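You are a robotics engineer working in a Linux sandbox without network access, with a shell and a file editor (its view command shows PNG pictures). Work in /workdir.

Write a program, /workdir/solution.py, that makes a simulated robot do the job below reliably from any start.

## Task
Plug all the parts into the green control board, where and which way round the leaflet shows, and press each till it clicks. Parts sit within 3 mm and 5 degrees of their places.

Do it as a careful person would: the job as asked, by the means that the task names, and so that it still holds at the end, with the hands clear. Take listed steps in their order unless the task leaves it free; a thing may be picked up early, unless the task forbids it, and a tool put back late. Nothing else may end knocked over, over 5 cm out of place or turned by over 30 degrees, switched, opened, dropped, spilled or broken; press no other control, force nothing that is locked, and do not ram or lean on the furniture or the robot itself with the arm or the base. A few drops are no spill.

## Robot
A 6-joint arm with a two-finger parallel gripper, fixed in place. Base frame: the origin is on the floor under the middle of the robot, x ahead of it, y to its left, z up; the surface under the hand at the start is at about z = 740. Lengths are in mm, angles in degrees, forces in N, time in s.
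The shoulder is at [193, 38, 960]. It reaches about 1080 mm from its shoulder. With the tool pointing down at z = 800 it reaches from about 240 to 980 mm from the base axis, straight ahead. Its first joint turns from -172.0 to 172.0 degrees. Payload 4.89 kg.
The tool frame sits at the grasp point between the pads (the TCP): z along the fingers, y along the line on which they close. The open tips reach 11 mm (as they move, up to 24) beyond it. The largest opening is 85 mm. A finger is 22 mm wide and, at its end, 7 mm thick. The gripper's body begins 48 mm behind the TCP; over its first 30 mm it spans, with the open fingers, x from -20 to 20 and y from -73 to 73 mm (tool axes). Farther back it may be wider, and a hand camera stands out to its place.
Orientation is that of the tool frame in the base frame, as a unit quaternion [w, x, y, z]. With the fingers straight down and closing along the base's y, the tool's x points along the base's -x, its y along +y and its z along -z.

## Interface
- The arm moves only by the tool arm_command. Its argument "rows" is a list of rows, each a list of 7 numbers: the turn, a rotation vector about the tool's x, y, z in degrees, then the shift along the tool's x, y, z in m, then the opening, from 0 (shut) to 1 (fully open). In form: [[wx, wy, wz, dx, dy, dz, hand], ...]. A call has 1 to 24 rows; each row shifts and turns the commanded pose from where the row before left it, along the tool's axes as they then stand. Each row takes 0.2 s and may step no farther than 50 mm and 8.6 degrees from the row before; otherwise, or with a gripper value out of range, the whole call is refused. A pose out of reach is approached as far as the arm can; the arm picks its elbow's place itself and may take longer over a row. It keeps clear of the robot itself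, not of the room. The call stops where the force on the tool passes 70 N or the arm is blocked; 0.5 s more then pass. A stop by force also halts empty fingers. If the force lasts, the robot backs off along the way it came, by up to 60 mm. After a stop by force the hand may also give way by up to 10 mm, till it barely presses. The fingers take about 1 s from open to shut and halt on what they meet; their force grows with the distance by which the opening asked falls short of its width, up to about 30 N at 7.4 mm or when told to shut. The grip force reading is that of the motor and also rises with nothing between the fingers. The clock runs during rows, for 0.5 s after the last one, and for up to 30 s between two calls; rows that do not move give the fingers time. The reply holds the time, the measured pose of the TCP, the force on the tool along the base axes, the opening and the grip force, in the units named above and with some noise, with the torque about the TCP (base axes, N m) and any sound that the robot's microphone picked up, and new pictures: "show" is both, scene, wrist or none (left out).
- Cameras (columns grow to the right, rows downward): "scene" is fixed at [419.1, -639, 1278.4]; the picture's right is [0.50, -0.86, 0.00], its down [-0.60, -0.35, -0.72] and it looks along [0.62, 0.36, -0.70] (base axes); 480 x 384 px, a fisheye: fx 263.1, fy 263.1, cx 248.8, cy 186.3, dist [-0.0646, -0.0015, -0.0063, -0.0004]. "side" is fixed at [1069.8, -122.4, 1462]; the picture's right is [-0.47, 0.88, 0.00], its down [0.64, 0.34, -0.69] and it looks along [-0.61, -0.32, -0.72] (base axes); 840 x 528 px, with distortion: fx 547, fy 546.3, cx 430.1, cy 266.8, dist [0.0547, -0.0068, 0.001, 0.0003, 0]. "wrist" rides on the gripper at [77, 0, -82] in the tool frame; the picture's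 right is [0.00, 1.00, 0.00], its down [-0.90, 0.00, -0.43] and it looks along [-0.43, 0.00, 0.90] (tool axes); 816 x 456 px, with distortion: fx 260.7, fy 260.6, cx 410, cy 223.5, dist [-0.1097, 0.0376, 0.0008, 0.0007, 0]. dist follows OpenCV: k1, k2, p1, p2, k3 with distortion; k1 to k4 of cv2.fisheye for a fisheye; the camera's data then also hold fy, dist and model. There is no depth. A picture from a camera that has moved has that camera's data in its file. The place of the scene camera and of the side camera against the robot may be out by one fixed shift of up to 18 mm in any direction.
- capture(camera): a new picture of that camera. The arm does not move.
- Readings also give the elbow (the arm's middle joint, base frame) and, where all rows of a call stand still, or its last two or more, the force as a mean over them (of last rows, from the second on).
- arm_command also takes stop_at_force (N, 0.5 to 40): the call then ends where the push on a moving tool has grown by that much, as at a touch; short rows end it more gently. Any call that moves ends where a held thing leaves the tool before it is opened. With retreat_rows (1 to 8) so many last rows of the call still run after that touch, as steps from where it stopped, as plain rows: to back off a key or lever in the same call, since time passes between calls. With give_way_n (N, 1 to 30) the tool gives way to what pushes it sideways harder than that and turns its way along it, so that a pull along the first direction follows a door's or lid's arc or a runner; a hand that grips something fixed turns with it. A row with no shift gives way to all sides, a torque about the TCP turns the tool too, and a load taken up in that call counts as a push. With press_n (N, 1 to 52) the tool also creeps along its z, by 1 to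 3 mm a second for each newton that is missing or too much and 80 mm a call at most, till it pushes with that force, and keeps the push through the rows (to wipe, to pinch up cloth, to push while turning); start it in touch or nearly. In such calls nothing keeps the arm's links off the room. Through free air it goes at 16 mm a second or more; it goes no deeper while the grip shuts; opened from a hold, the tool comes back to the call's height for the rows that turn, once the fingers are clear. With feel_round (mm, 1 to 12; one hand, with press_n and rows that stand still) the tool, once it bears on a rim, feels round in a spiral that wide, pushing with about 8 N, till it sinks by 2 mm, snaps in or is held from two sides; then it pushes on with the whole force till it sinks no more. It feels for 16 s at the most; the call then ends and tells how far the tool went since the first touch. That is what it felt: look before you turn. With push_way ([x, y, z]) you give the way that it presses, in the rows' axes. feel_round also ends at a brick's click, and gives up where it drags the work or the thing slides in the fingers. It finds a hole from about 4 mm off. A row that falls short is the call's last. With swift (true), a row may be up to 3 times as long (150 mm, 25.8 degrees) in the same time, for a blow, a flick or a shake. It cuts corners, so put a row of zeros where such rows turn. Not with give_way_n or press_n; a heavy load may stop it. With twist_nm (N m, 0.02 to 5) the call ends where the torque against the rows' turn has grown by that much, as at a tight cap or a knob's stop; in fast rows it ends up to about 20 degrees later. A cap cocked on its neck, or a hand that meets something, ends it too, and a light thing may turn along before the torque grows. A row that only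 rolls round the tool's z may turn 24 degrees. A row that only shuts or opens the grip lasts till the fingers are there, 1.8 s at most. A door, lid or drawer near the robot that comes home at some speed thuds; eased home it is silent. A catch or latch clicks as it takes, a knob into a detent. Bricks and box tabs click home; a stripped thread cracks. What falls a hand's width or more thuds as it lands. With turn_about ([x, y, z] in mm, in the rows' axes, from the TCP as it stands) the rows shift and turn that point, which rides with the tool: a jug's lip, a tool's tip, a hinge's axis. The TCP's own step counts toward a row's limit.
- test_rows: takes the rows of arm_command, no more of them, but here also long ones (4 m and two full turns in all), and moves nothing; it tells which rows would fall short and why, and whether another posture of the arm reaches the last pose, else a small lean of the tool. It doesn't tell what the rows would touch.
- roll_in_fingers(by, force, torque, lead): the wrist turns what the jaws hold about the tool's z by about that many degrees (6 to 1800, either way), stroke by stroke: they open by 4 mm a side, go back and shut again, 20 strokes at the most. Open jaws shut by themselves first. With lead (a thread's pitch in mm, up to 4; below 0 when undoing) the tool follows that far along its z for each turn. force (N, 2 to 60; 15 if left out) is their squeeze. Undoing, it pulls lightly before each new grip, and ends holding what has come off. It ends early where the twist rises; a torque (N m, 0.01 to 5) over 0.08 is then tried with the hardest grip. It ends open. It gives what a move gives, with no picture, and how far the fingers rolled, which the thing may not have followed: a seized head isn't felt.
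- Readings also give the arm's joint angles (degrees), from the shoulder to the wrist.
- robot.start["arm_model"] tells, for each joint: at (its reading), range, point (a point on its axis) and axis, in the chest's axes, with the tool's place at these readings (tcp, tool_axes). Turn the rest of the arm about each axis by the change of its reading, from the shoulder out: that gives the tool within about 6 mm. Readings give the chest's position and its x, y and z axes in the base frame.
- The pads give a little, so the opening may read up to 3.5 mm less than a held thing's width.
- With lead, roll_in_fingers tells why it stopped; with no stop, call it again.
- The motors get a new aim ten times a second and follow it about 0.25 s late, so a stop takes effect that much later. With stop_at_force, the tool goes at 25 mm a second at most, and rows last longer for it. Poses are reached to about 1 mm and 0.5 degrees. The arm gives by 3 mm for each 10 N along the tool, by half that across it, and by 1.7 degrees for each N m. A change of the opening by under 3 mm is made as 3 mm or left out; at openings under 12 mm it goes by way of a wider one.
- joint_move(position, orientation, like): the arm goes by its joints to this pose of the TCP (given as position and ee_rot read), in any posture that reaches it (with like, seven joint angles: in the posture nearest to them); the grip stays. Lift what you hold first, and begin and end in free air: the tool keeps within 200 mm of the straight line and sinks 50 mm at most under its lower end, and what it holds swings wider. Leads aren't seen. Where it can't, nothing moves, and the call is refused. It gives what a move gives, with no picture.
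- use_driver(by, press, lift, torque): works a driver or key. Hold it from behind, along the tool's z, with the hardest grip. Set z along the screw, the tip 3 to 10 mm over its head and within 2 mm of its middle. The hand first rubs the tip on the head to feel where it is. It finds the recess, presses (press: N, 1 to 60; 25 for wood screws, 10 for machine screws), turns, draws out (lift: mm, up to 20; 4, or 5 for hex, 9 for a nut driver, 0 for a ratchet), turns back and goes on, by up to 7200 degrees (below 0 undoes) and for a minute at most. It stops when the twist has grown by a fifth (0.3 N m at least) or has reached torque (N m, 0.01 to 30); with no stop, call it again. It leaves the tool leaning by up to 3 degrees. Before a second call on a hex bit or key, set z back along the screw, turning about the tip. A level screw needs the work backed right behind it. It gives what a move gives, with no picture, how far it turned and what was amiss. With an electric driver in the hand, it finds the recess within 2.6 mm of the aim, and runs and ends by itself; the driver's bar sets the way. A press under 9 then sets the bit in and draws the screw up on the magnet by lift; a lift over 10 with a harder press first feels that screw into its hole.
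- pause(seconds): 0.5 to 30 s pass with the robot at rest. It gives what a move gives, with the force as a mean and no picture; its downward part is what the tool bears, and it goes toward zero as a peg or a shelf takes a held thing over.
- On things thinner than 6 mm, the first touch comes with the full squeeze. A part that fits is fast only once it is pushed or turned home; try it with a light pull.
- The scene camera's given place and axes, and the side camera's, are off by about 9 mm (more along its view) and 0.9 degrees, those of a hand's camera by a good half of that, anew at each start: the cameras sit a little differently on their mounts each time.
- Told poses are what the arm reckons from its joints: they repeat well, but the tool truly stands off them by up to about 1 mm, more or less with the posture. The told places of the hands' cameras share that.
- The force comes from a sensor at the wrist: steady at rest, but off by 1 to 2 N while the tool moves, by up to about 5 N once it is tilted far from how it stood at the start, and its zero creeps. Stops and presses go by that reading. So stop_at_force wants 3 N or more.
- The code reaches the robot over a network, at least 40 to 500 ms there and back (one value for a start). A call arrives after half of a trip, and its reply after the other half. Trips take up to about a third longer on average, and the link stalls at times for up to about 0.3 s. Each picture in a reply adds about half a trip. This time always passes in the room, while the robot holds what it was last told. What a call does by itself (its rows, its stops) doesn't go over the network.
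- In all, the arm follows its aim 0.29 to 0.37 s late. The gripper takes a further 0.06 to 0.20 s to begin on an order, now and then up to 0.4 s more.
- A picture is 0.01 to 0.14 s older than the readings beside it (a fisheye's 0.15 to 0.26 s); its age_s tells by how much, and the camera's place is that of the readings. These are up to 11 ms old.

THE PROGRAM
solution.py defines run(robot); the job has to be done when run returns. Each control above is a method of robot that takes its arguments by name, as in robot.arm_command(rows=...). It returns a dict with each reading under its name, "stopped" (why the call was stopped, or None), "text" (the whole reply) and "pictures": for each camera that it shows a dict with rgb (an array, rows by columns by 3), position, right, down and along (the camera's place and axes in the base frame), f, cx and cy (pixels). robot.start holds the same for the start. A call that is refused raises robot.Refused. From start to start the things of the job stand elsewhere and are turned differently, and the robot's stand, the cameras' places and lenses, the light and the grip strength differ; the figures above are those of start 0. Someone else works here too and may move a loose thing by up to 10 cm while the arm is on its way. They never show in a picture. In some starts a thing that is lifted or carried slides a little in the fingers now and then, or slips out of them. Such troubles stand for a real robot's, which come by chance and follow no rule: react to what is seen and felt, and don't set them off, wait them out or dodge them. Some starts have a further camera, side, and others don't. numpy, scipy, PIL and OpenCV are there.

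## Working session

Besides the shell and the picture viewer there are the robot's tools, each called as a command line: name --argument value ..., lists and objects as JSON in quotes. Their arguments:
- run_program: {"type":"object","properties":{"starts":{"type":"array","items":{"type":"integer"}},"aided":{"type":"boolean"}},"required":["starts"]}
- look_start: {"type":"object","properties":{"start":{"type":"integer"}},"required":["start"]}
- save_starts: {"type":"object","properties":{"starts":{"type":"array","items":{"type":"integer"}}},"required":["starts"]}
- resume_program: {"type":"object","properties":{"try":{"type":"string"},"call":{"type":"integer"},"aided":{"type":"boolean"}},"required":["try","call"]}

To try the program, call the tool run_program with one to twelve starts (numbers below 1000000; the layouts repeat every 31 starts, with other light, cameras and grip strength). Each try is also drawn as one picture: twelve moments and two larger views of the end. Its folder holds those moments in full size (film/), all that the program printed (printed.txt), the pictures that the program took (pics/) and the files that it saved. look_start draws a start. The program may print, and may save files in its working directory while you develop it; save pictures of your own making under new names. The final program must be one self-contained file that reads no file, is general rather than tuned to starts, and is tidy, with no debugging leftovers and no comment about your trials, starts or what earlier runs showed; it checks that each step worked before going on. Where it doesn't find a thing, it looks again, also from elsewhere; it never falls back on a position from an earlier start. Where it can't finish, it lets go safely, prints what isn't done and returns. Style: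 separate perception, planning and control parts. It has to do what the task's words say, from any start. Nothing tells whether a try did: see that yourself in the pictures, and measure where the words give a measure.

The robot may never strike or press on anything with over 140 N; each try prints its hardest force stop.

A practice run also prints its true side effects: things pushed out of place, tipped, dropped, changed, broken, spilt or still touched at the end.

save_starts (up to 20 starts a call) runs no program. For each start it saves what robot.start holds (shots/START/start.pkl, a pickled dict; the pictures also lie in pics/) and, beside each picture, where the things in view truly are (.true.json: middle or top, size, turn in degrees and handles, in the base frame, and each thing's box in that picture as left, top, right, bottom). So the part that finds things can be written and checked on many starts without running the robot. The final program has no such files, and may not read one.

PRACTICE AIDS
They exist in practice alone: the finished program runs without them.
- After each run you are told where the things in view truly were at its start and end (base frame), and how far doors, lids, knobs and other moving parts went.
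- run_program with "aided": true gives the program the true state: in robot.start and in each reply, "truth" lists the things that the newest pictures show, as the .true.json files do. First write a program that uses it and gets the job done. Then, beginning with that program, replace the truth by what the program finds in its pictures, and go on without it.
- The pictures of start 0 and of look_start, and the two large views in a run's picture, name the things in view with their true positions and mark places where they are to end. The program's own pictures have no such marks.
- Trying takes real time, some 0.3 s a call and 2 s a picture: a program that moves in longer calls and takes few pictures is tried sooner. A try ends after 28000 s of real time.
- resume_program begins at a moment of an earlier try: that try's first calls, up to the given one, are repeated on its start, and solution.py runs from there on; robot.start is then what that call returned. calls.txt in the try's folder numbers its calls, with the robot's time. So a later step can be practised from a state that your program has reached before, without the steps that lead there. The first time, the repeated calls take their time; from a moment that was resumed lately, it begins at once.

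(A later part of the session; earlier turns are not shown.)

```bash
cd /workdir && cat src/d_planning.py
```

```text
# ======================================================================================
# Planning: what the arm can reach, how to grasp and regrasp, and which way to go
# ======================================================================================

HOVER = 36.0             # the hand comes and goes straight over this height
MAX_LEAN = 67.0          # of the tool from the vertical
TIP_ROOM = 0.5           # the least room under the fingertips; more at a socket
REGRASP_COST = 5.0
SLACK = {"source": 3.0, "bench": 3.0, "pocket": 3.0, "socket": 2.0}  # of each open finger


class Kinematics:
    """The six-joint arm with its elbow up, measured from the robot's own model of it."""

    def __init__(self, start):
        model = start["arm_model"]
        points = np.array(model["point"]) + start["chest position"]
        axes = np.array(model["axis"])
        self.base = points[0]
        self.upper = norm(np.cross(points[3] - points[1], axes[1]))
        self.fore = norm(np.cross(points[4] - points[3], axes[1]))
        self.aside = (points[5] - points[0]) @ axes[1]
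        self.wrist = norm(np.cross(points[6] - points[5], axes[6]))
        self.tool = (np.add(model["tcp"], start["chest position"]) - points[5]) @ axes[6]
        self.limits = np.delete(model["range"], 2, 0) + (6, -6)
        self.limits[2, 0], self.limits[4] = 12, (24, 156)  # clear of the singular postures

    def solve(self, tools, leeway=0.0):
        """Joint angles (NaN out of reach) and the centres of balls that cover wrist and forearm."""
        x, z = tools[:, :3, 0], tools[:, :3, 2]
        centre = tools[:, :3, 3] - self.tool * z - self.base
        swing = np.arctan2(centre[:, 1], centre[:, 0]) - np.arcsin(
            np.minimum(self.aside / norm(centre[:, :2], axis=1), 1))
        ahead = np.c_[np.cos(swing), np.sin(swing), 0 * swing]
        left = np.cross(UP, ahead)
        link = unit(np.cross(z, left))
        pitch = np.arctan2(-link[:, 2], (link * ahead).sum(1))
        end = centre - self.wrist * link - self.aside * left
        reach, height = (end * ahead).sum(1), end[:, 2]
        bend = np.arccos(np.clip((reach ** 2 + height ** 2 - self.upper ** 2 - self.fore ** 2)
                                 / (2 * self.upper * self.fore), -1, 1))
        lift = np.arctan2(reach, height) - np.arctan2(self.fore * np.sin(bend),
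                                                      self.upper + self.fore * np.cos(bend))
        joints = np.degrees(np.c_[swing, lift, bend, lift + bend - pitch,
                                  np.arccos(np.clip((z * left).sum(1), -1, 1)),
                                  np.arctan2((x * np.cross(link, z)).sum(1), -(x * link).sum(1))])
        beyond = (joints < self.limits[:, 0] - leeway) | (joints > self.limits[:, 1] + leeway)
        inward = np.minimum(reach + 80, norm(tools[:, :2, 3] - self.base[:2], axis=1)) < 280 - 5 * leeway
        joints[beyond.any(1) | inward] = np.nan
        elbow = self.upper * (np.sin(lift)[:, None] * ahead + np.cos(lift)[:, None] * UP)
        balls = [centre + 55 * z, centre, centre - 25 * z, centre - 50 * link,
                 centre - (self.wrist + 20) * link, end + 70 * left, end - 15 * left,
                 0.8 * end + 0.2 * elbow, 0.6 * end + 0.4 * elbow]
        return joints, np.stack(balls, 1) + self.base

    def forward(self, joints):
        swing, lift, bend, first, second, roll = joints.T
        return (shift(*self.base) @ turn("z", swing) @ turn("y", lift) @ shift(z=self.upper)
                @ turn("y", bend) @ shift(0, self.aside, self.fore) @ turn("y", -first)
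                @ shift(self.wrist) @ turn("x", 90 - second) @ turn("y", 180) @ turn("z", roll)
                @ shift(z=self.tool))


class Relief:
    """The height of the obstacles over each spot of the bench."""

    def __init__(self, frame, cell, reach, solids=(), points=np.zeros((0, 3))):
        self.to_grid = np.diag([1 / cell, 1 / cell, 1, 1]) @ shift(reach, reach) @ inverse(frame)
        self.cell = cell
        heights = np.zeros((int(2 * reach / cell),) * 2, np.float32)
        x, y, z = np.clip(apply(self.to_grid, points), 0, len(heights) - 1).T
        heights[np.int32(y + 0.5), np.int32(x + 0.5)] = z
        for corners in sorted((apply(self.to_grid, solid.corners) for solid in solids),
                              key=lambda corners: corners[:, 2].max()):
            outline = cv2.convexHull(np.int32(corners[:, :2] * 16))
            cv2.fillConvexPoly(heights, outline, float(corners[:, 2].max()), shift=4)
        self.grown = {0: heights}

    def clearances(self, tools, points, margin):
        """For each tool pose, the heights of its points over all that is within margin of them."""
        if margin not in self.grown:
            size = 2 * int(round(margin / self.cell)) + 1
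            self.grown[margin] = cv2.dilate(
                self.grown[0], cv2.getStructuringElement(cv2.MORPH_ELLIPSE, (size, size)))
        heights = self.grown[margin]
        placed = spread(np.float32(self.to_grid @ tools), np.float32(points))
        cells = np.clip(placed[..., :2] + 0.5, 0, len(heights) - 1).astype(np.int32)
        return placed[..., 2] - heights[cells[..., 1], cells[..., 0]]

    def clearance(self, tools, points, margin):
        return self.clearances(tools, points, margin).min(1)

    def arm_is_clear(self, balls):
        return self.clearance(np.eye(4)[None], balls, 52) > 54


@cache
def finger_points(opening, slack):
    """Points on both fingers' lower ends, at this opening and with slack more on each side."""
    points = [Shape(finger(width)[:2], spacing=3.5).edge_samples[0]
              for width in (opening, min(opening + 2 * slack, FULL_OPENING))]
    points = np.vstack([points[0][points[0][:, 1] < opening / 2 + 1], finger(opening)[0].corners,
                        points[1][points[1][:, 1] > opening / 2 + slack + 1]])
    return np.vstack([points, points * (1, -1, 1)])


@cache
def body_points(opening):
    """Points on the rest of the hand."""
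    links = finger(opening)[2:]
    solids = [*links, *[link.moved(turn("z", 180)) for link in links], *PALM, CAMERA_BODY]
    return np.vstack([solid.corners for solid in solids]
                     + [Shape([CAMERA_BODY], spacing=9).edge_samples[0]])


def open_width(width, role):
    """How far the fingers open round a part. To less than 14 mm they don't go directly."""
    return max(width + 2 * SLACK[role], 14.0)


def hover_over(tool, height=HOVER):
    """The tool drawn back upward, in the plane of its pads."""
    closing = tool[:3, 1]
    return shift(*height * unit(UP - closing[2] * closing)) @ tool


# ---- grasps ----

@dataclass
class Grasps:
    """Ways to hold one kind of part."""

    tools: np.ndarray        # tool poses in the part's frame
    widths: np.ndarray
    costs: np.ndarray        # high for small patches of contact, far from the part's middle
    press_costs: np.ndarray  # high where pressing the part home would turn it in the fingers

    def __getitem__(self, chosen):
        return Grasps(*[values[chosen] for values in vars(self).values()])


class Faces:
    """What two pads that close along one of a part's axes can touch of it."""

    STEP = 0.7

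    def __init__(self, kind, axis):
        self.kind, self.closing = kind, np.eye(3)[axis]
        shape = kind.shape
        ranges = [np.arange(low + 0.3, high, self.STEP) for low, high in zip(shape.low, shape.high)]
        ranges[axis] = [0.0]
        points = np.array(list(product(*ranges)))
        depths = []
        for side in (1, -1):
            source = shape.middle + 4000 * side * self.closing
            depths.append(source @ self.closing * side - shape.cast(source, unit(points - source))[0])
        solid = np.isfinite(depths).all(0)
        self.points, self.depths = points[solid], np.array(depths)[:, solid]

    def hold(self, tip, approach):
        """Width, middle along the closing axis, cost and press cost of pads that end at tip."""
        offsets = self.points - tip
        covered = ((np.abs(offsets @ np.cross(self.closing, approach)) < PAD_WIDTH / 2 - 0.7)
                   & (offsets @ approach < -0.7) & (offsets @ approach > -PAD_LENGTH))
        if not covered.any():
            return None
        depths = self.depths[:, covered]
        outer = depths.max(1)
        patches = [self.points[covered][touching] for touching in depths > outer[:, None] - 0.45]
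        low = np.max([patch.min(0) for patch in patches], 0) - 1.6
        high = np.min([patch.max(0) for patch in patches], 0) + 1.6
        patch = min((patch[((patch > low) & (patch < high)).all(1)] for patch in patches), key=len)
        if len(patch) * self.STEP ** 2 < 8 or (outer < self.depths.max(1) - 1.0).any():
            return None
        centre, size = patch.mean(0), np.sqrt(patch.var(0).sum())
        lever = np.cross(centre - self.kind.mass_centre, self.closing)
        bite = ((tip - patch) @ approach).max()
        cost = (3.2 / size) ** 2 + (norm(lever) / 9) ** 2 + (3.2 / bite) ** 4
        overhang = np.cross(centre, self.closing)[2]
        return outer.sum(), (outer[0] - outer[1]) / 2, cost, (overhang / size) ** 2 + 0.5 * cost


def tip_places(kind, approach, across):
    """Where the pads may end: on a grid round the part's middle, or just over what it rests on."""
    centre = kind.mass_centre
    tips = [centre + depth * approach + aside * across
            for aside, depth in product((-9, -4.5, 0, 4.5, 9), np.arange(-6.4, 10, 1.3))]
    for rest, _ in kind.steady_rests:
        up = rest[2, :3]
        along = np.cross(up, np.cross(approach, across))
        if norm(along) > 0.999 and angle_between(approach, -up) < MAX_LEAN:
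            height = TIP_ROOM + 0.1 + PAD_WIDTH / 2 * abs(across @ up) - apply(rest, centre)[2]
            tips += [centre + height * up + step * along for step in np.arange(-18, 18.1, 0.9)]
    return tips


@cache
def grasps_of(kind):
    found = []
    for axis in (0, 2) if kind.symmetry > 2 else (0, 1, 2):
        faces = Faces(kind, axis)
        closing = faces.closing
        for pitch in np.arange(0, 360, 5.0):
            approach = Rotation.from_rotvec(np.radians(pitch) * closing).apply(np.roll(closing, 1))
            across = np.cross(closing, approach)
            for tip in tip_places(kind, approach, across):
                tip = tip - (tip @ closing) * closing
                held = faces.hold(tip, approach)
                if held is None or held[2] > 5:
                    continue
                width, offset, cost, press_cost = held
                cost += ((tip - kind.mass_centre) @ across / 12) ** 2
                tool = pose(np.c_[across, closing, approach],
                            tip + offset * closing - fingertip(width) * approach)
                found += [(side, width, cost, press_cost) for side in (tool, tool @ turn("z", 180))]
    return Grasps(*map(np.array, zip(*found)))


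@dataclass(eq=False)
class Station:
    """A pose at which a part lies, or at which it may be put."""

    pose: np.ndarray
    role: str                # "source", "bench", "pocket" or "socket"
    cost: float = 0.0
    seat: tuple = None       # of a socket


class Planner:
    """Plans the handling of one part, in one state of the scene."""

    def __init__(self, kinematics, scene, kind, without=None):
        self.kinematics, self.scene, self.kind = kinematics, scene, kind
        solids = scene.obstacles(without)
        self.fine = Relief(scene.bench, 0.5, WORK_RADIUS + 40, solids)
        self.coarse = Relief(scene.bench, 4.0, 900, solids)
        self.clutter = Relief(scene.bench, 1.0, WORK_RADIUS + 40, points=scene.clutter)

    def costs(self, tools, widths, role, thorough=True):
        """What it costs to stand at each of these tool poses; inf where the arm can't."""
        costs = np.full(len(tools), np.inf)
        lean = angle_between(tools[:, :3, 2], -UP)
        tips = (tools[:, 2, 3] + fingertip(widths) * tools[:, 2, 2]
                - np.abs(tools[:, 2, 0]) * PAD_WIDTH / 2 - self.scene.bench[2, 3])
        index = np.flatnonzero((lean < MAX_LEAN) & (tips > TIP_ROOM))
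        joints, balls = self.kinematics.solve(tools[index])
        above, _ = self.kinematics.solve(shift(z=HOVER + 10) @ tools[index])
        fits = np.isfinite(joints + above).all(1) & self.coarse.arm_is_clear(balls)
        fits &= self.coarse.clearance(tools[index], CAMERA_BODY.corners, 4) > 6
        index, joints = index[fits], joints[fits]
        camera_low = np.maximum(-tools[index, 2, 0], 0)
        costs[index] = ((lean[index] / 50) ** 2 + 3 * camera_low ** 4 + (14 / joints[:, 2]) ** 2
                        + (np.abs(joints[:, 5]) / 175) ** 12)
        openings = np.ceil(widths[index] * 2) / 2
        for opening in np.unique(openings) if thorough else ():
            chosen = index[openings == opening]
            slack = (open_width(opening, role) - opening) / 2 if role else 0.0
            fingers = finger_points(opening, slack)
            body = self.coarse.clearance(tools[chosen], body_points(opening + 2 * slack), 8)
            tight = self.fine.clearance(tools[chosen], fingers, 0.5)
            roomy = self.fine.clearance(tools[chosen], fingers, 3)
            tangled = self.clutter.clearances(tools[chosen], fingers, 2) < 0
            room = TIP_ROOM + (0.6 if role == "socket" else -0.15)
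            costs[chosen] += np.where((body > 5) & (tight > room), 0, np.inf)
            costs[chosen] += (1.5 * (roomy < room) + 0.7 / np.maximum(tight, 1) + 4 / np.maximum(body, 5)
                              + np.sqrt(tangled.sum(1)) * 2)
        return costs

    def options(self, station, grasps, thorough=True):
        """For each grasp, its least cost at the station and the part's pose for that."""
        poses = np.array([station.pose @ twin for twin in self.kind.twins])
        costs = np.array([self.costs(at @ grasps.tools, grasps.widths, station.role, thorough)
                          for at in poses])
        if station.role == "socket":
            costs += grasps.press_costs
        return costs.min(0), poses[costs.argmin(0)]

    def first_leg(self, first_grasps, first_costs, goals):
        """The cheapest way to begin toward a goal, with regrasps on the way where it takes them.

        Returns the index of the first grasp and the station to go to, or None.
        """
        arrive = np.array([self.options(goal, first_grasps)[0] + goal.cost for goal in goals])
        total = first_costs + arrive
        if total.min() < first_costs.min() + REGRASP_COST + 3:
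            chosen, grasp = np.unravel_index(total.argmin(), total.shape)
            return grasp, goals[chosen]
        grasps, stations = grasps_of(self.kind), goals + self.stops()
        is_goal = np.arange(len(stations)) < len(goals)
        extra = np.array([station.cost for station in stations])
        arrive, onward = (np.array([self.options(s, held, s in goals)[0] for s in stations])
                          for held in (first_grasps, grasps))
        checked = is_goal.copy()
        while True:
            remaining, following = np.where(is_goal, extra, np.inf), np.full(len(stations), -1)
            for _ in range(3):
                holding = onward + remaining[:, None]
                leaving = onward + grasps.costs + holding.min(0)
                better = ~is_goal & (leaving.min(1) + REGRASP_COST + extra < remaining)
                following[better] = holding.argmin(0)[leaving.argmin(1)][better]
                remaining[better] = (leaving.min(1) + REGRASP_COST + extra)[better]
            total = first_costs + arrive + remaining[:, None]
            chosen, grasp = np.unravel_index(total.argmin(), total.shape)
            if not np.isfinite(total[chosen, grasp]):
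                return None
            chain = [chosen]
            while following[chain[-1]] >= 0:
                chain.append(following[chain[-1]])
            if checked[chain].all():
                return grasp, stations[chosen]
            for index in np.array(chain)[~checked[chain]]:
                arrive[index] = self.options(stations[index], first_grasps)[0]
                onward[index] = self.options(stations[index], grasps)[0]
                checked[index] = True

    def plan_pick(self, part, goals):
        """A grasp (one of Grasps), the tool's pose for it and where to take the part; or None."""
        grasps = grasps_of(self.kind)
        costs, poses = self.options(Station(part.pose, "source"), grasps)
        for tried in self.scene.tried:
            steps = inverse(tried) @ poses @ grasps.tools
            alike = np.maximum(np.abs(steps[:, 1, 1]) + steps[:, 2, 2] - 1, 0) ** 8
            costs += 1.5 * alike * (norm(steps[:, :3, 3], axis=1) < 25)
        usable = np.flatnonzero(np.isfinite(costs))
        if not goals or not len(usable):
            return None
        leg = self.first_leg(grasps[usable], (costs + grasps.costs)[usable], goals)
        if leg is None:
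            return None
        best = usable[leg[0]]
        return grasps[[best]], poses[best] @ grasps.tools[best], self.plan_put(grasps[[best]], [leg[1]])

    def plan_put(self, grasp, stations):
        """The best of the stations for a part that is held so, turned to suit the hand; or None."""
        best, least = None, np.inf
        for station in stations:
            (cost,), (at,) = self.options(station, grasp)
            if cost + station.cost < least:
                best, least = replace(station, pose=at), cost + station.cost
        return best

    def plan_press(self, at):
        """The pose in which the shut fingertips stand just over the part's top, or None."""
        leans = [turn(axis, degrees) for axis in "xy" for degrees in range(-40, 41, 10)]
        tools = np.array([at @ turn("z", yaw) @ turn("y", 180) @ lean
                          for yaw in range(0, 360, 90) for lean in leans])
        pad = finger(0.0)[0].corners
        tips = spread(tools, np.vstack([pad, pad * (1, -1, 1)]))
        lowest = tips[..., 2:] < tips[..., 2:].min(1, keepdims=True) + 1
        top = apply(at, (self.kind.shape.high[2] + 2) * UP)
        tools[:, :3, 3] += top - (tips * lowest).sum(1) / lowest.sum(1)
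        costs = self.costs(shift(z=-10) @ tools, np.zeros(len(tools)), None)
        return tools[costs.argmin()] if np.isfinite(costs.min()) else None

    def sockets(self):
        return [Station(self.scene.board @ shift(*seat), "socket", 3.0 * rank, seat)
                for rank, seat in enumerate(self.scene.free_seats(self.kind))]

    def free_spots(self, count=3, avoid=None):
        """Frames on the bench with room all round, well within the arm's reach."""
        points = self.scene.bench_points
        frames = np.array([shift(*point) for point in points])
        room = sum((relief.clearance(frames, np.zeros((1, 3)), margin) > -0.5) * 1.0
                   for relief, margin in ((self.coarse, 48), (self.coarse, 64), (self.coarse, 88),
                                          (self.clutter, 25), (self.clutter, 35)))
        worth = room - (norm(points[:, :2] - self.kinematics.base[:2], axis=1) / 200 - 3.2) ** 2
        worth[self.coarse.clearance(frames, np.zeros((1, 3)), 32) < -0.5] = -np.inf
        if avoid is not None:
            worth[norm(points - avoid, axis=1) < 130] = -np.inf
        spots = []
        while len(spots) < count and np.isfinite(worth.max()):
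            spots.append(frames[worth.argmax()])
            worth[norm(points - points[worth.argmax()], axis=1) < 110] = -np.inf
        return spots

    def rests_at(self, spots):
        """The steady ways to set the part down at these spots."""
        yaws = np.arange(0, 360 if self.kind.symmetry <= 2 else 1, 30)
        return [Station(spot @ turn("z", yaw) @ rest, "bench", 25 / tipping + 0.3 * rank)
                for rank, spot in enumerate(spots)
                for (rest, tipping), yaw in product(self.kind.steady_rests, yaws)]

    def stops(self):
        """Where the part can be put down for a new grasp: on the bench, or in the holder."""
        stations = self.rests_at(self.free_spots(2))
        if self.scene.holder is not None:
            for (x, y, z), side in product(self.kind.pockets, (1, -1)):
                at = self.scene.holder @ shift(x, side * y, z) @ turn("z", 90 - 90 * side)
                if self.fine.clearance(at[None], self.kind.shape.corners * (1, 1, 0), 3)[0] > -12:
                    stations.append(Station(at, "pocket", 2.0))
        return stations


# ---- viewpoints and routes ----

class Navigator:
    """Finds poses and ways in free air, for the hand at one opening with what it carries."""

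    def __init__(self, kinematics, scene, opening, load=np.zeros((0, 3))):
        self.kinematics = kinematics
        unknown = LEAFLET_TOP + 10 if scene.leaflet is None else 24
        blanket = box(3000, 3000, 0, unknown, "table").moved(scene.bench)
        self.relief = Relief(scene.bench, 4.0, 900, scene.obstacles() + [blanket])
        opening = float(np.ceil(opening))
        self.points = np.vstack([finger_points(opening, 0.0)[::3], body_points(opening), load])

    def survey(self, tools, leeway=0.0):
        """For each tool pose: the joint angles, and the hand's clearance; -inf where the arm can't."""
        joints, balls = self.kinematics.solve(tools, leeway)
        possible = np.isfinite(joints).all(1) & self.relief.arm_is_clear(balls)
        clearance = np.full(len(tools), -np.inf)
        clearance[possible] = self.relief.clearance(tools[possible], self.points, 8)
        return joints, clearance

    def viewpoint(self, target, distance, current, earlier=()):
        """A tool pose nearby from which the camera sees the target, and not as the earlier views."""
        tilt, azimuth, roll = np.array([(0, 0, roll) for roll in range(0, 360, 15)] + list(
            product((12, 24, 36, 48, 60), range(0, 360, 30), range(0, 360, 20)))).T
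        aims = shift(*target) @ turn("z", azimuth) @ turn("y", tilt) @ turn("z", roll - azimuth)
        scales = (1.0, 1.2, 1.5, 2.0)
        cameras = np.vstack([aims @ shift(z=distance * scale) @ turn("x", 180 - 15) for scale in scales])
        tools = cameras @ inverse(CAMERA)
        joints, clearance = self.survey(tools)
        here = self.kinematics.solve(current[None], 10)[0]
        costs = (np.tile((tilt / 30) ** 2, len(scales)) + np.repeat(scales, len(tilt)) * 6
                 + np.nan_to_num(np.abs(joints - here).max(1)) / 120 + (20 / joints[:, 2]) ** 2)
        for view in earlier:
            sights = angle_between(cameras[:, :3, 3] - target, view.origin - target)
            sides = angle_between(cameras[:, :3, 0], view.pose[:3, 0])
            costs += 3 * np.exp(-(sights / 30) ** 2) + 1.5 * np.exp(-(sides / 50) ** 2)
        costs[clearance < 15] = np.inf
        return tools[costs.argmin()] if np.isfinite(costs.min()) else None

    def risen(self, tool):
        """The tool raised straight up until it is free to go sideways, or as far as it gets."""
        tools = np.array([shift(z=height) @ tool for height in range(0, 330, 5)])
        joints, clearance = self.survey(tools, 4)
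        reachable = np.logical_and.accumulate(np.isfinite(joints).all(1))
        return tools[np.where(reachable, np.minimum(clearance, 6), -np.inf).argmax()]

    def route(self, start, goal):
        """Closely spaced tool poses from over the start to over the goal, or None."""
        ends = np.array([self.risen(start), self.risen(goal)])
        joints, clearance = self.survey(ends, 5)
        if not np.isfinite(joints).all():
            return None
        shares = np.linspace(0, 1, 121)[:, None]
        bump = np.sin(np.pi * shares) ** 0.7
        wanted = min(5, clearance.min() - 1) + min(12, gap(*ends)[0] / 15) * bump[:, 0] ** 2
        postures = joints[0] + shares * (joints[1] - joints[0])
        for lift, straight in product((0, 15, 35, 70, 120, 200, 300), (True, False)):
            if straight:
                tools = self.kinematics.forward(postures)
                tools[:, :3, 3] = (1 - shares) * ends[0, :3, 3] + shares * ends[1, :3, 3] + lift * bump * UP
            else:
                tools = self.kinematics.forward(postures - lift / 12 * bump * (0, 1, 0, 1, 0, 0))
            angles, clearance = self.survey(tools, 5)
            if (clearance > wanted).all() and np.abs(np.diff(angles, axis=0)).max() < 8:
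                return tools
        return None
```

```bash
cd /workdir && sed -n 1,370p src/e_control.py
```

```text
# ======================================================================================
# Control: the arm, looking round, and the job itself
# ======================================================================================

MAX_ROWS = 24
TOUCH_FORCE = 4.0                    # ends a careful move
GUIDE_FORCE = 10.0                   # lets a part find its way into a socket
PRESS_FORCES = (20.0, 30.0, 42.0)    # tried in turn until the part clicks
HANDLINGS = 6                        # of one part, before it is given up
NEIGHBOURHOOD = 70.0                 # of a part, in which others can be in the fingers' way
BARE_SPOT = (45.0, -25.0, 0.0)       # on the board, with room for the fingertips


class Trouble(Exception):
    """A step didn't work out. The message tells what was seen or felt."""


@dataclass
class Hold:
    """The part in the hand."""

    kind: Kind
    grasp: Grasps
    imprint: Imprint = None

    @property
    def in_tool(self):
        return inverse(self.grasp.tools[0])

    @in_tool.setter
    def in_tool(self, at):
        self.grasp.tools[0] = inverse(at)

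    @property
    def width(self):
        return self.grasp.widths[0]


class Arm:
    """Turns poses into the robot's rows, and keeps track of the hand and of what it holds."""

    def __init__(self, robot, scene):
        self.robot, self.scene, self.reading = robot, scene, robot.start
        self.kinematics = Kinematics(robot.start)
        self.offset = np.zeros(3)        # of the place that the pictures tell from the one read
        self.alignments = 0
        self.aim = self.tool             # where the rows so far have sent the hand
        self.command = FULL_OPENING
        self.hold = None
        self.clicks = 0

    @property
    def tool(self):
        w, x, y, z = self.reading["ee_rot"]
        return pose(Rotation.from_quat((x, y, z, w)).as_matrix(), self.reading["position"] + self.offset)

    @property
    def opening(self):
        return float(np.clip(self.reading["grip_width"], 0, FULL_OPENING))

    def follow(self, tools, **options):
        """Send the hand through the poses, one row each. False if it was stopped on the way."""
        steps = [untwist(inverse(last) @ tool) for last, tool in zip([self.aim, *tools], tools)]
        rows = [[*step[:3].tolist(), *(step[3:] / 1000).tolist(), self.command / FULL_OPENING]
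                for step in steps]
        for first in range(0, len(rows), MAX_ROWS):
            try:
                self.reading = self.robot.arm_command(rows=rows[first:first + MAX_ROWS], **options)
            except self.robot.Refused as refusal:
                raise Trouble(f"a move was refused: {refusal}") from refusal
            self.clicks += any(sound in str(self.reading.get("heard")) for sound in ("snap", "click"))
            stopped = self.reading["stopped"]
            self.aim = self.tool if stopped or "press_n" in options else tools[:first + MAX_ROWS][-1]
            if self.hold is not None and (self.opening < 2 or "left the tool" in str(stopped)):
                self.hold = None
                raise Trouble("the part has slipped out of the fingers")
            if stopped:
                return False
        return True

    @staticmethod
    def line(start, goal, step):
        distance, angle = gap(start, goal)
        count = max(1, int(np.ceil(max(distance / step, angle / 7))))
        return [blend(start, goal, (index + 1) / count) for index in range(count)]

    def move(self, goal, step=15.0):
        """Go straight to a pose in free air."""
        if not self.follow(self.line(self.aim, goal, step)):
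            raise Trouble(f"the arm was stopped: {self.reading['stopped']}")

    def creep(self, goal, step=4.0):
        """Go straight toward a pose until the hand touches something. How far it stayed short."""
        arrived = self.follow(self.line(self.aim, goal, step), stop_at_force=TOUCH_FORCE)
        return 0.0 if arrived else gap(self.aim, goal)[0]

    def correct(self, tolerance):
        """Make up for the distance by which the hand has missed its aim."""
        goal = self.aim
        for _ in range(3):
            if max(gap(self.tool, goal)) < tolerance:
                return
            self.aim = blend(goal, self.tool, 0.7 if max(gap(self.tool, goal)) < 1 else 1.0)
            self.move(goal)
        if max(gap(self.tool, goal)) > 3:
            raise Trouble("the arm falls short of its aim")

    def navigator(self):
        load = np.zeros((0, 3))
        if self.hold is not None:
            load = apply(self.hold.in_tool, self.hold.kind.shape.corners)
        return Navigator(self.kinematics, self.scene, max(self.opening, self.command), load)

    def travel(self, goal):
        """Go to a pose in free air, over and round the obstacles."""
        route = self.navigator().route(self.aim, goal)
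        if route is None:
            raise Trouble("there is no free way for the arm")
        step = 40.0 if self.hold is None else 28.0
        tools = self.line(self.aim, route[0], 15) + [route[0]] if gap(self.aim, route[0])[0] > 1 else []
        for tool, following in zip(route, route[1:]):
            distance, angle = gap(tools[-1] if tools else self.aim, following)
            if distance > step or angle > 8:
                tools.append(tool)
        tools += [route[-1]] * 2 + self.line(route[-1], goal, 15)
        if not self.follow(tools):
            raise Trouble(f"the arm was stopped: {self.reading['stopped']}")
        self.correct(1.5)

    def set_opening(self, opening):
        self.command = float(np.clip(opening, 0, FULL_OPENING))
        self.follow([self.aim] * 2)

    def touch_down(self, depth):
        """Lower the fingertips until they touch. Their height then, or None if nothing was there."""
        if self.follow(self.line(self.aim, shift(z=-depth) @ self.aim, 0.6), stop_at_force=TOUCH_FORCE):
            return None
        return lowest_tip(self.tool, self.opening)

    def press(self, force, feel=0.0):
        """Push straight down with this force, first feeling round for a hole if asked to."""
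        options = {"feel_round": feel} if feel else {}
        way = (self.aim[:3, :3].T @ -UP).tolist()
        self.follow([self.aim] * (2 if feel else 6), press_n=force, push_way=way, **options)

    def press_home(self):
        """Push ever harder until it clicks, then ease off. Whether it did click."""
        before = self.clicks
        for force in PRESS_FORCES:
            if self.clicks == before:
                self.press(force)
        self.press(1.0)
        return self.clicks > before

    def resists_pull(self):
        """Whether the held part stays put under a light pull."""
        start = self.aim
        self.move(shift(z=3) @ start, 1)
        risen = (self.tool - start)[2, 3]
        self.move(start, 1)
        return risen < 1

    def picture(self):
        """A picture of the wrist camera, taken at rest."""
        self.follow([self.aim], show="wrist")
        return self.reading["pictures"]["wrist"]

    def align(self, told):
        """Bring the readings into line with the tool's place as the newest picture tells it."""
        self.alignments += 1
        change = (told - self.tool)[:3, 3] / self.alignments
        self.offset, self.aim = self.offset + change, shift(*change) @ self.aim


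class Scout:
    """Takes the wrist camera round, and keeps the scene up to date with what it shows."""

    def __init__(self, arm, scene):
        self.arm, self.scene, self.camera = arm, scene, Camera()

    def view(self):
        view = self.camera.view(self.arm.picture(), self.arm.opening, self.scene)
        self.arm.align(view.tool)
        return view

    def things_in(self, view):
        """The things of the scene, with the part in the hand."""
        hold = self.arm.hold
        return self.scene.things() + ([(hold.kind.shape, view.tool @ hold.in_tool)] if hold else [])

    def look_at(self, target, distance, earlier=()):
        if self.arm.hold is None:
            self.arm.command = FULL_OPENING
        tool = self.arm.navigator().viewpoint(target, distance, self.arm.aim, earlier)
        if tool is None:
            raise Trouble(f"the camera can't be brought to see {np.round(target)}")
        self.arm.travel(tool)
        return self.view()

    # ---- the workplace ----

    def survey(self):
        """Find the board, the leaflet, the holder and the parts, and calibrate the camera."""
        scene = self.scene
        views = self.find_workplace()
        for _ in range(6):
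            views.append(self.look_at(scene.board[:3, 3], 180, views[2:]))
            scene.board, agreeing = register_board(views[2:], scene.board, 14, scene.things(), 10, True)
        if agreeing < 12:
            raise Trouble("the board's print can't be read")
        scene.board[2, 3] = self.feel_board()
        scene.board, agreeing = register_board(views[2:], scene.board, 5, scene.things(), 0.05, True)
        note("calibrated", agreeing, untwist(self.camera.correction), scene.board[:3, 3])
        scene.leaflet = find_leaflet(views, scene)[1]
        scene.edges = find_bench_edges(views, scene)
        self.place_holder(views)
        self.search([kind for kind in KINDS for _ in kind.seats], scene.bench[:3, 3], views)
        scene.clutter, scene.bench_points = find_clutter(views, scene), find_bench_points(scene)

    def find_workplace(self):
        """Find the board and its leaflet from high above. Returns the last two views."""
        scene, base = self.scene, self.arm.kinematics.base
        pictures = self.arm.robot.start["pictures"]
        fixed = [Camera().view(picture, None) for name, picture in pictures.items() if name != "wrist"]
        sighted = sorted((found for view in fixed for found in find_boards([view], base, 1000)[:2]),
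                         key=lambda found: -found[0])
        ring = [turn("z", bearing) @ shift(700, 0, BENCH_HEIGHT + BOARD_HEIGHT)
                for bearing in (0, -30, -60, 30, 60, -90, 90)]
        for scene.board in [at for score, at in sighted if score > 0.5] + ring:
            views = []
            for _ in range(4):
                try:
                    views.append(self.look_at(scene.board[:3, 3], 400, views))
                except Trouble:
                    break
                score, board = find_boards(views, scene.board[:3, 3], 260)[0]
                if score < 0.55:
                    break
                scene.board = board
                fit, leaflet = find_leaflet(views, scene)
                if len(views) > 1 and fit > 0.42:
                    scene.leaflet = leaflet
                    return views[-2:]
        raise Trouble("the board and its leaflet weren't found")

    def feel_board(self):
        """The height of the circuit board, by a light touch of the shut fingertips."""
        arm, board = self.arm, self.scene.board
        tools = board @ shift(*BARE_SPOT) @ turn("z", [0, 180]) @ turn("y", 180) @ shift(z=-fingertip(0))
        rolls = np.abs(arm.kinematics.solve(shift(z=HOVER) @ tools)[0][:, 5])
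        if np.isnan(rolls).all():
            return board[2, 3]
        tool = tools[np.nanargmin(rolls)]
        arm.command = 0.0
        arm.travel(hover_over(tool))
        self.check_board(self.view())
        height = None if arm.creep(shift(z=5) @ tool) else arm.touch_down(10)
        note("felt", height, board[2, 3])
        arm.move(hover_over(tool))
        return board[2, 3] if height is None else height

    def check_board(self, view):
        """Update the board's pose from a close view. Whether the view shows it where it was."""
        scene = self.scene
        board, agreeing = register_board([view], scene.board, 4, self.things_in(view))
        note("board", untwist(inverse(scene.board) @ board)[2:], agreeing)
        if agreeing:
            scene.board = board
        return agreeing > 0

    def refind_board(self):
        """Look for the board from above, near where it was."""
        scene, views = self.scene, []
        for distance in (200, 260, 330, 330):
            views.append(self.look_at(scene.board[:3, 3], distance, views))
            for board in (scene.board, find_boards(views, scene.board[:3, 3], 130)[0][1]):
                board[2, 3] = scene.board[2, 3]
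                board, agreeing = register_board(views, board, 12, [], 0.3)
                note("refind", untwist(inverse(scene.board) @ board)[2:], agreeing)
                if agreeing >= 3:
                    scene.board = board
                    return
        raise Trouble("the board isn't where it was")

    def inspect(self):
        """Look over the board, and strike off the parts that aren't seen in their sockets."""
        scene, views = self.scene, []
        self.refind_board()
        for _ in range(3):
            views.append(self.look_at(scene.board[:3, 3], 180, views))
        for kind, seat in list(scene.seated):
            others = replace(scene, seated=[entry for entry in scene.seated if entry != (kind, seat)])
            verdict = judge(kind.shape, scene.board @ shift(*seat), views, others.things())
            note("inspect", kind.name, verdict)
            if verdict.evidence < 0 and verdict.outline < 0.3:
                scene.seated = others.seated

    def place_holder(self, views):
        score, holder = find_holder(views, self.scene)
        self.scene.holder = None
        if score > 0.25:
            close = best_views(views, holder[:3, 3], 4)
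            self.scene.holder = refine(HOLDER, holder, close, (0.1, 0.1, 5, 8, 8, 0.3), self.scene.things())

    def check_holder(self, view):
        """Whether the holder is where it was, as far as the view tells; else it is looked for."""
        scene = self.scene
        if scene.holder is None:
            return False
        support, _, count = outline_support(HOLDER, scene.holder, view, self.things_in(view))
        if count < 180 or support > 0.42 or view.resolution(scene.holder[:3, 3]) < 1:
            return True
        views = []
        for distance in (330, 260, 260):
            views.append(self.look_at(scene.holder[:3, 3], distance, views))
        note("holder", support, count, scene.holder[:3, 3])
        self.place_holder(views)
        note("holder now", None if scene.holder is None else scene.holder[:3, 3])
        return False

    # ---- loose parts ----

    def search(self, wanted, near, views):
        """Look round, adding to the views, until the scene holds the wanted kinds of parts."""
        scene = self.scene
        grid = apply(scene.leaflet, list(product(range(-360, 361, 120), range(-480, 1, 110), [0])))
        grid = sorted(grid[scene.is_open(grid)], key=lambda point: norm(point - near))
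        spots, visited = [], []
        for view in views:
            spots += self.take_stock(view, views, wanted)
        for _ in range(30):
            missing = Counter(wanted) - Counter(part.kind for part in scene.loose)
            spots = [(strength, point) for strength, point in spots if not self.explained(point)
                     and all(norm(point - other) > 25 for other in visited)]
            strength, target = max(spots, key=lambda spot: spot[0] - norm(spot[1] - near) / 2500,
                                   default=(0, None))
            grid = [point for point in grid if all(norm(point - other) > 25 for other in visited)
                    and not any(v.resolution(point) > 0.8 and v.shows(point, 60) > 0.7 for v in views)]
            if not missing:
                return
            if strength < 0.42 and grid:
                target = grid[0]
            if target is None:
                return
            visited.append(target)
            try:
                views.append(self.look_at(target, 190, best_views(views, target, 2)))
            except Trouble:
                continue
            spots += self.take_stock(views[-1], views, wanted)

    def explained(self, point):
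        return any(norm(part.middle - point) < part.kind.shape.radius for part in self.scene.loose)

    def take_stock(self, view, views, wanted, around=None):
        """Add the parts that a view newly shows to the scene. Returns the other spots in it."""
        scene, doubtful = self.scene, []
        for strength, point in find_spots(view, scene):
            if self.explained(point) or around is not None and norm(point - around) > NEIGHBOURHOOD:
                continue
            part = None
            if view.resolution(point) > 0.85 and view in best_views(views, point, 2):
                part = identify(point, views, scene.unfitted, scene)
                missing = list(Counter(wanted) - Counter(other.kind for other in scene.loose))
                if 0 < len(missing) < 3 and (part is None or not part.verdict.convincing):
                    part = identify(point, views, missing, scene, any_tilt=True)
            if part is not None and part.verdict.convincing:
                note("found", part.kind.name, part.middle, part.verdict)
```

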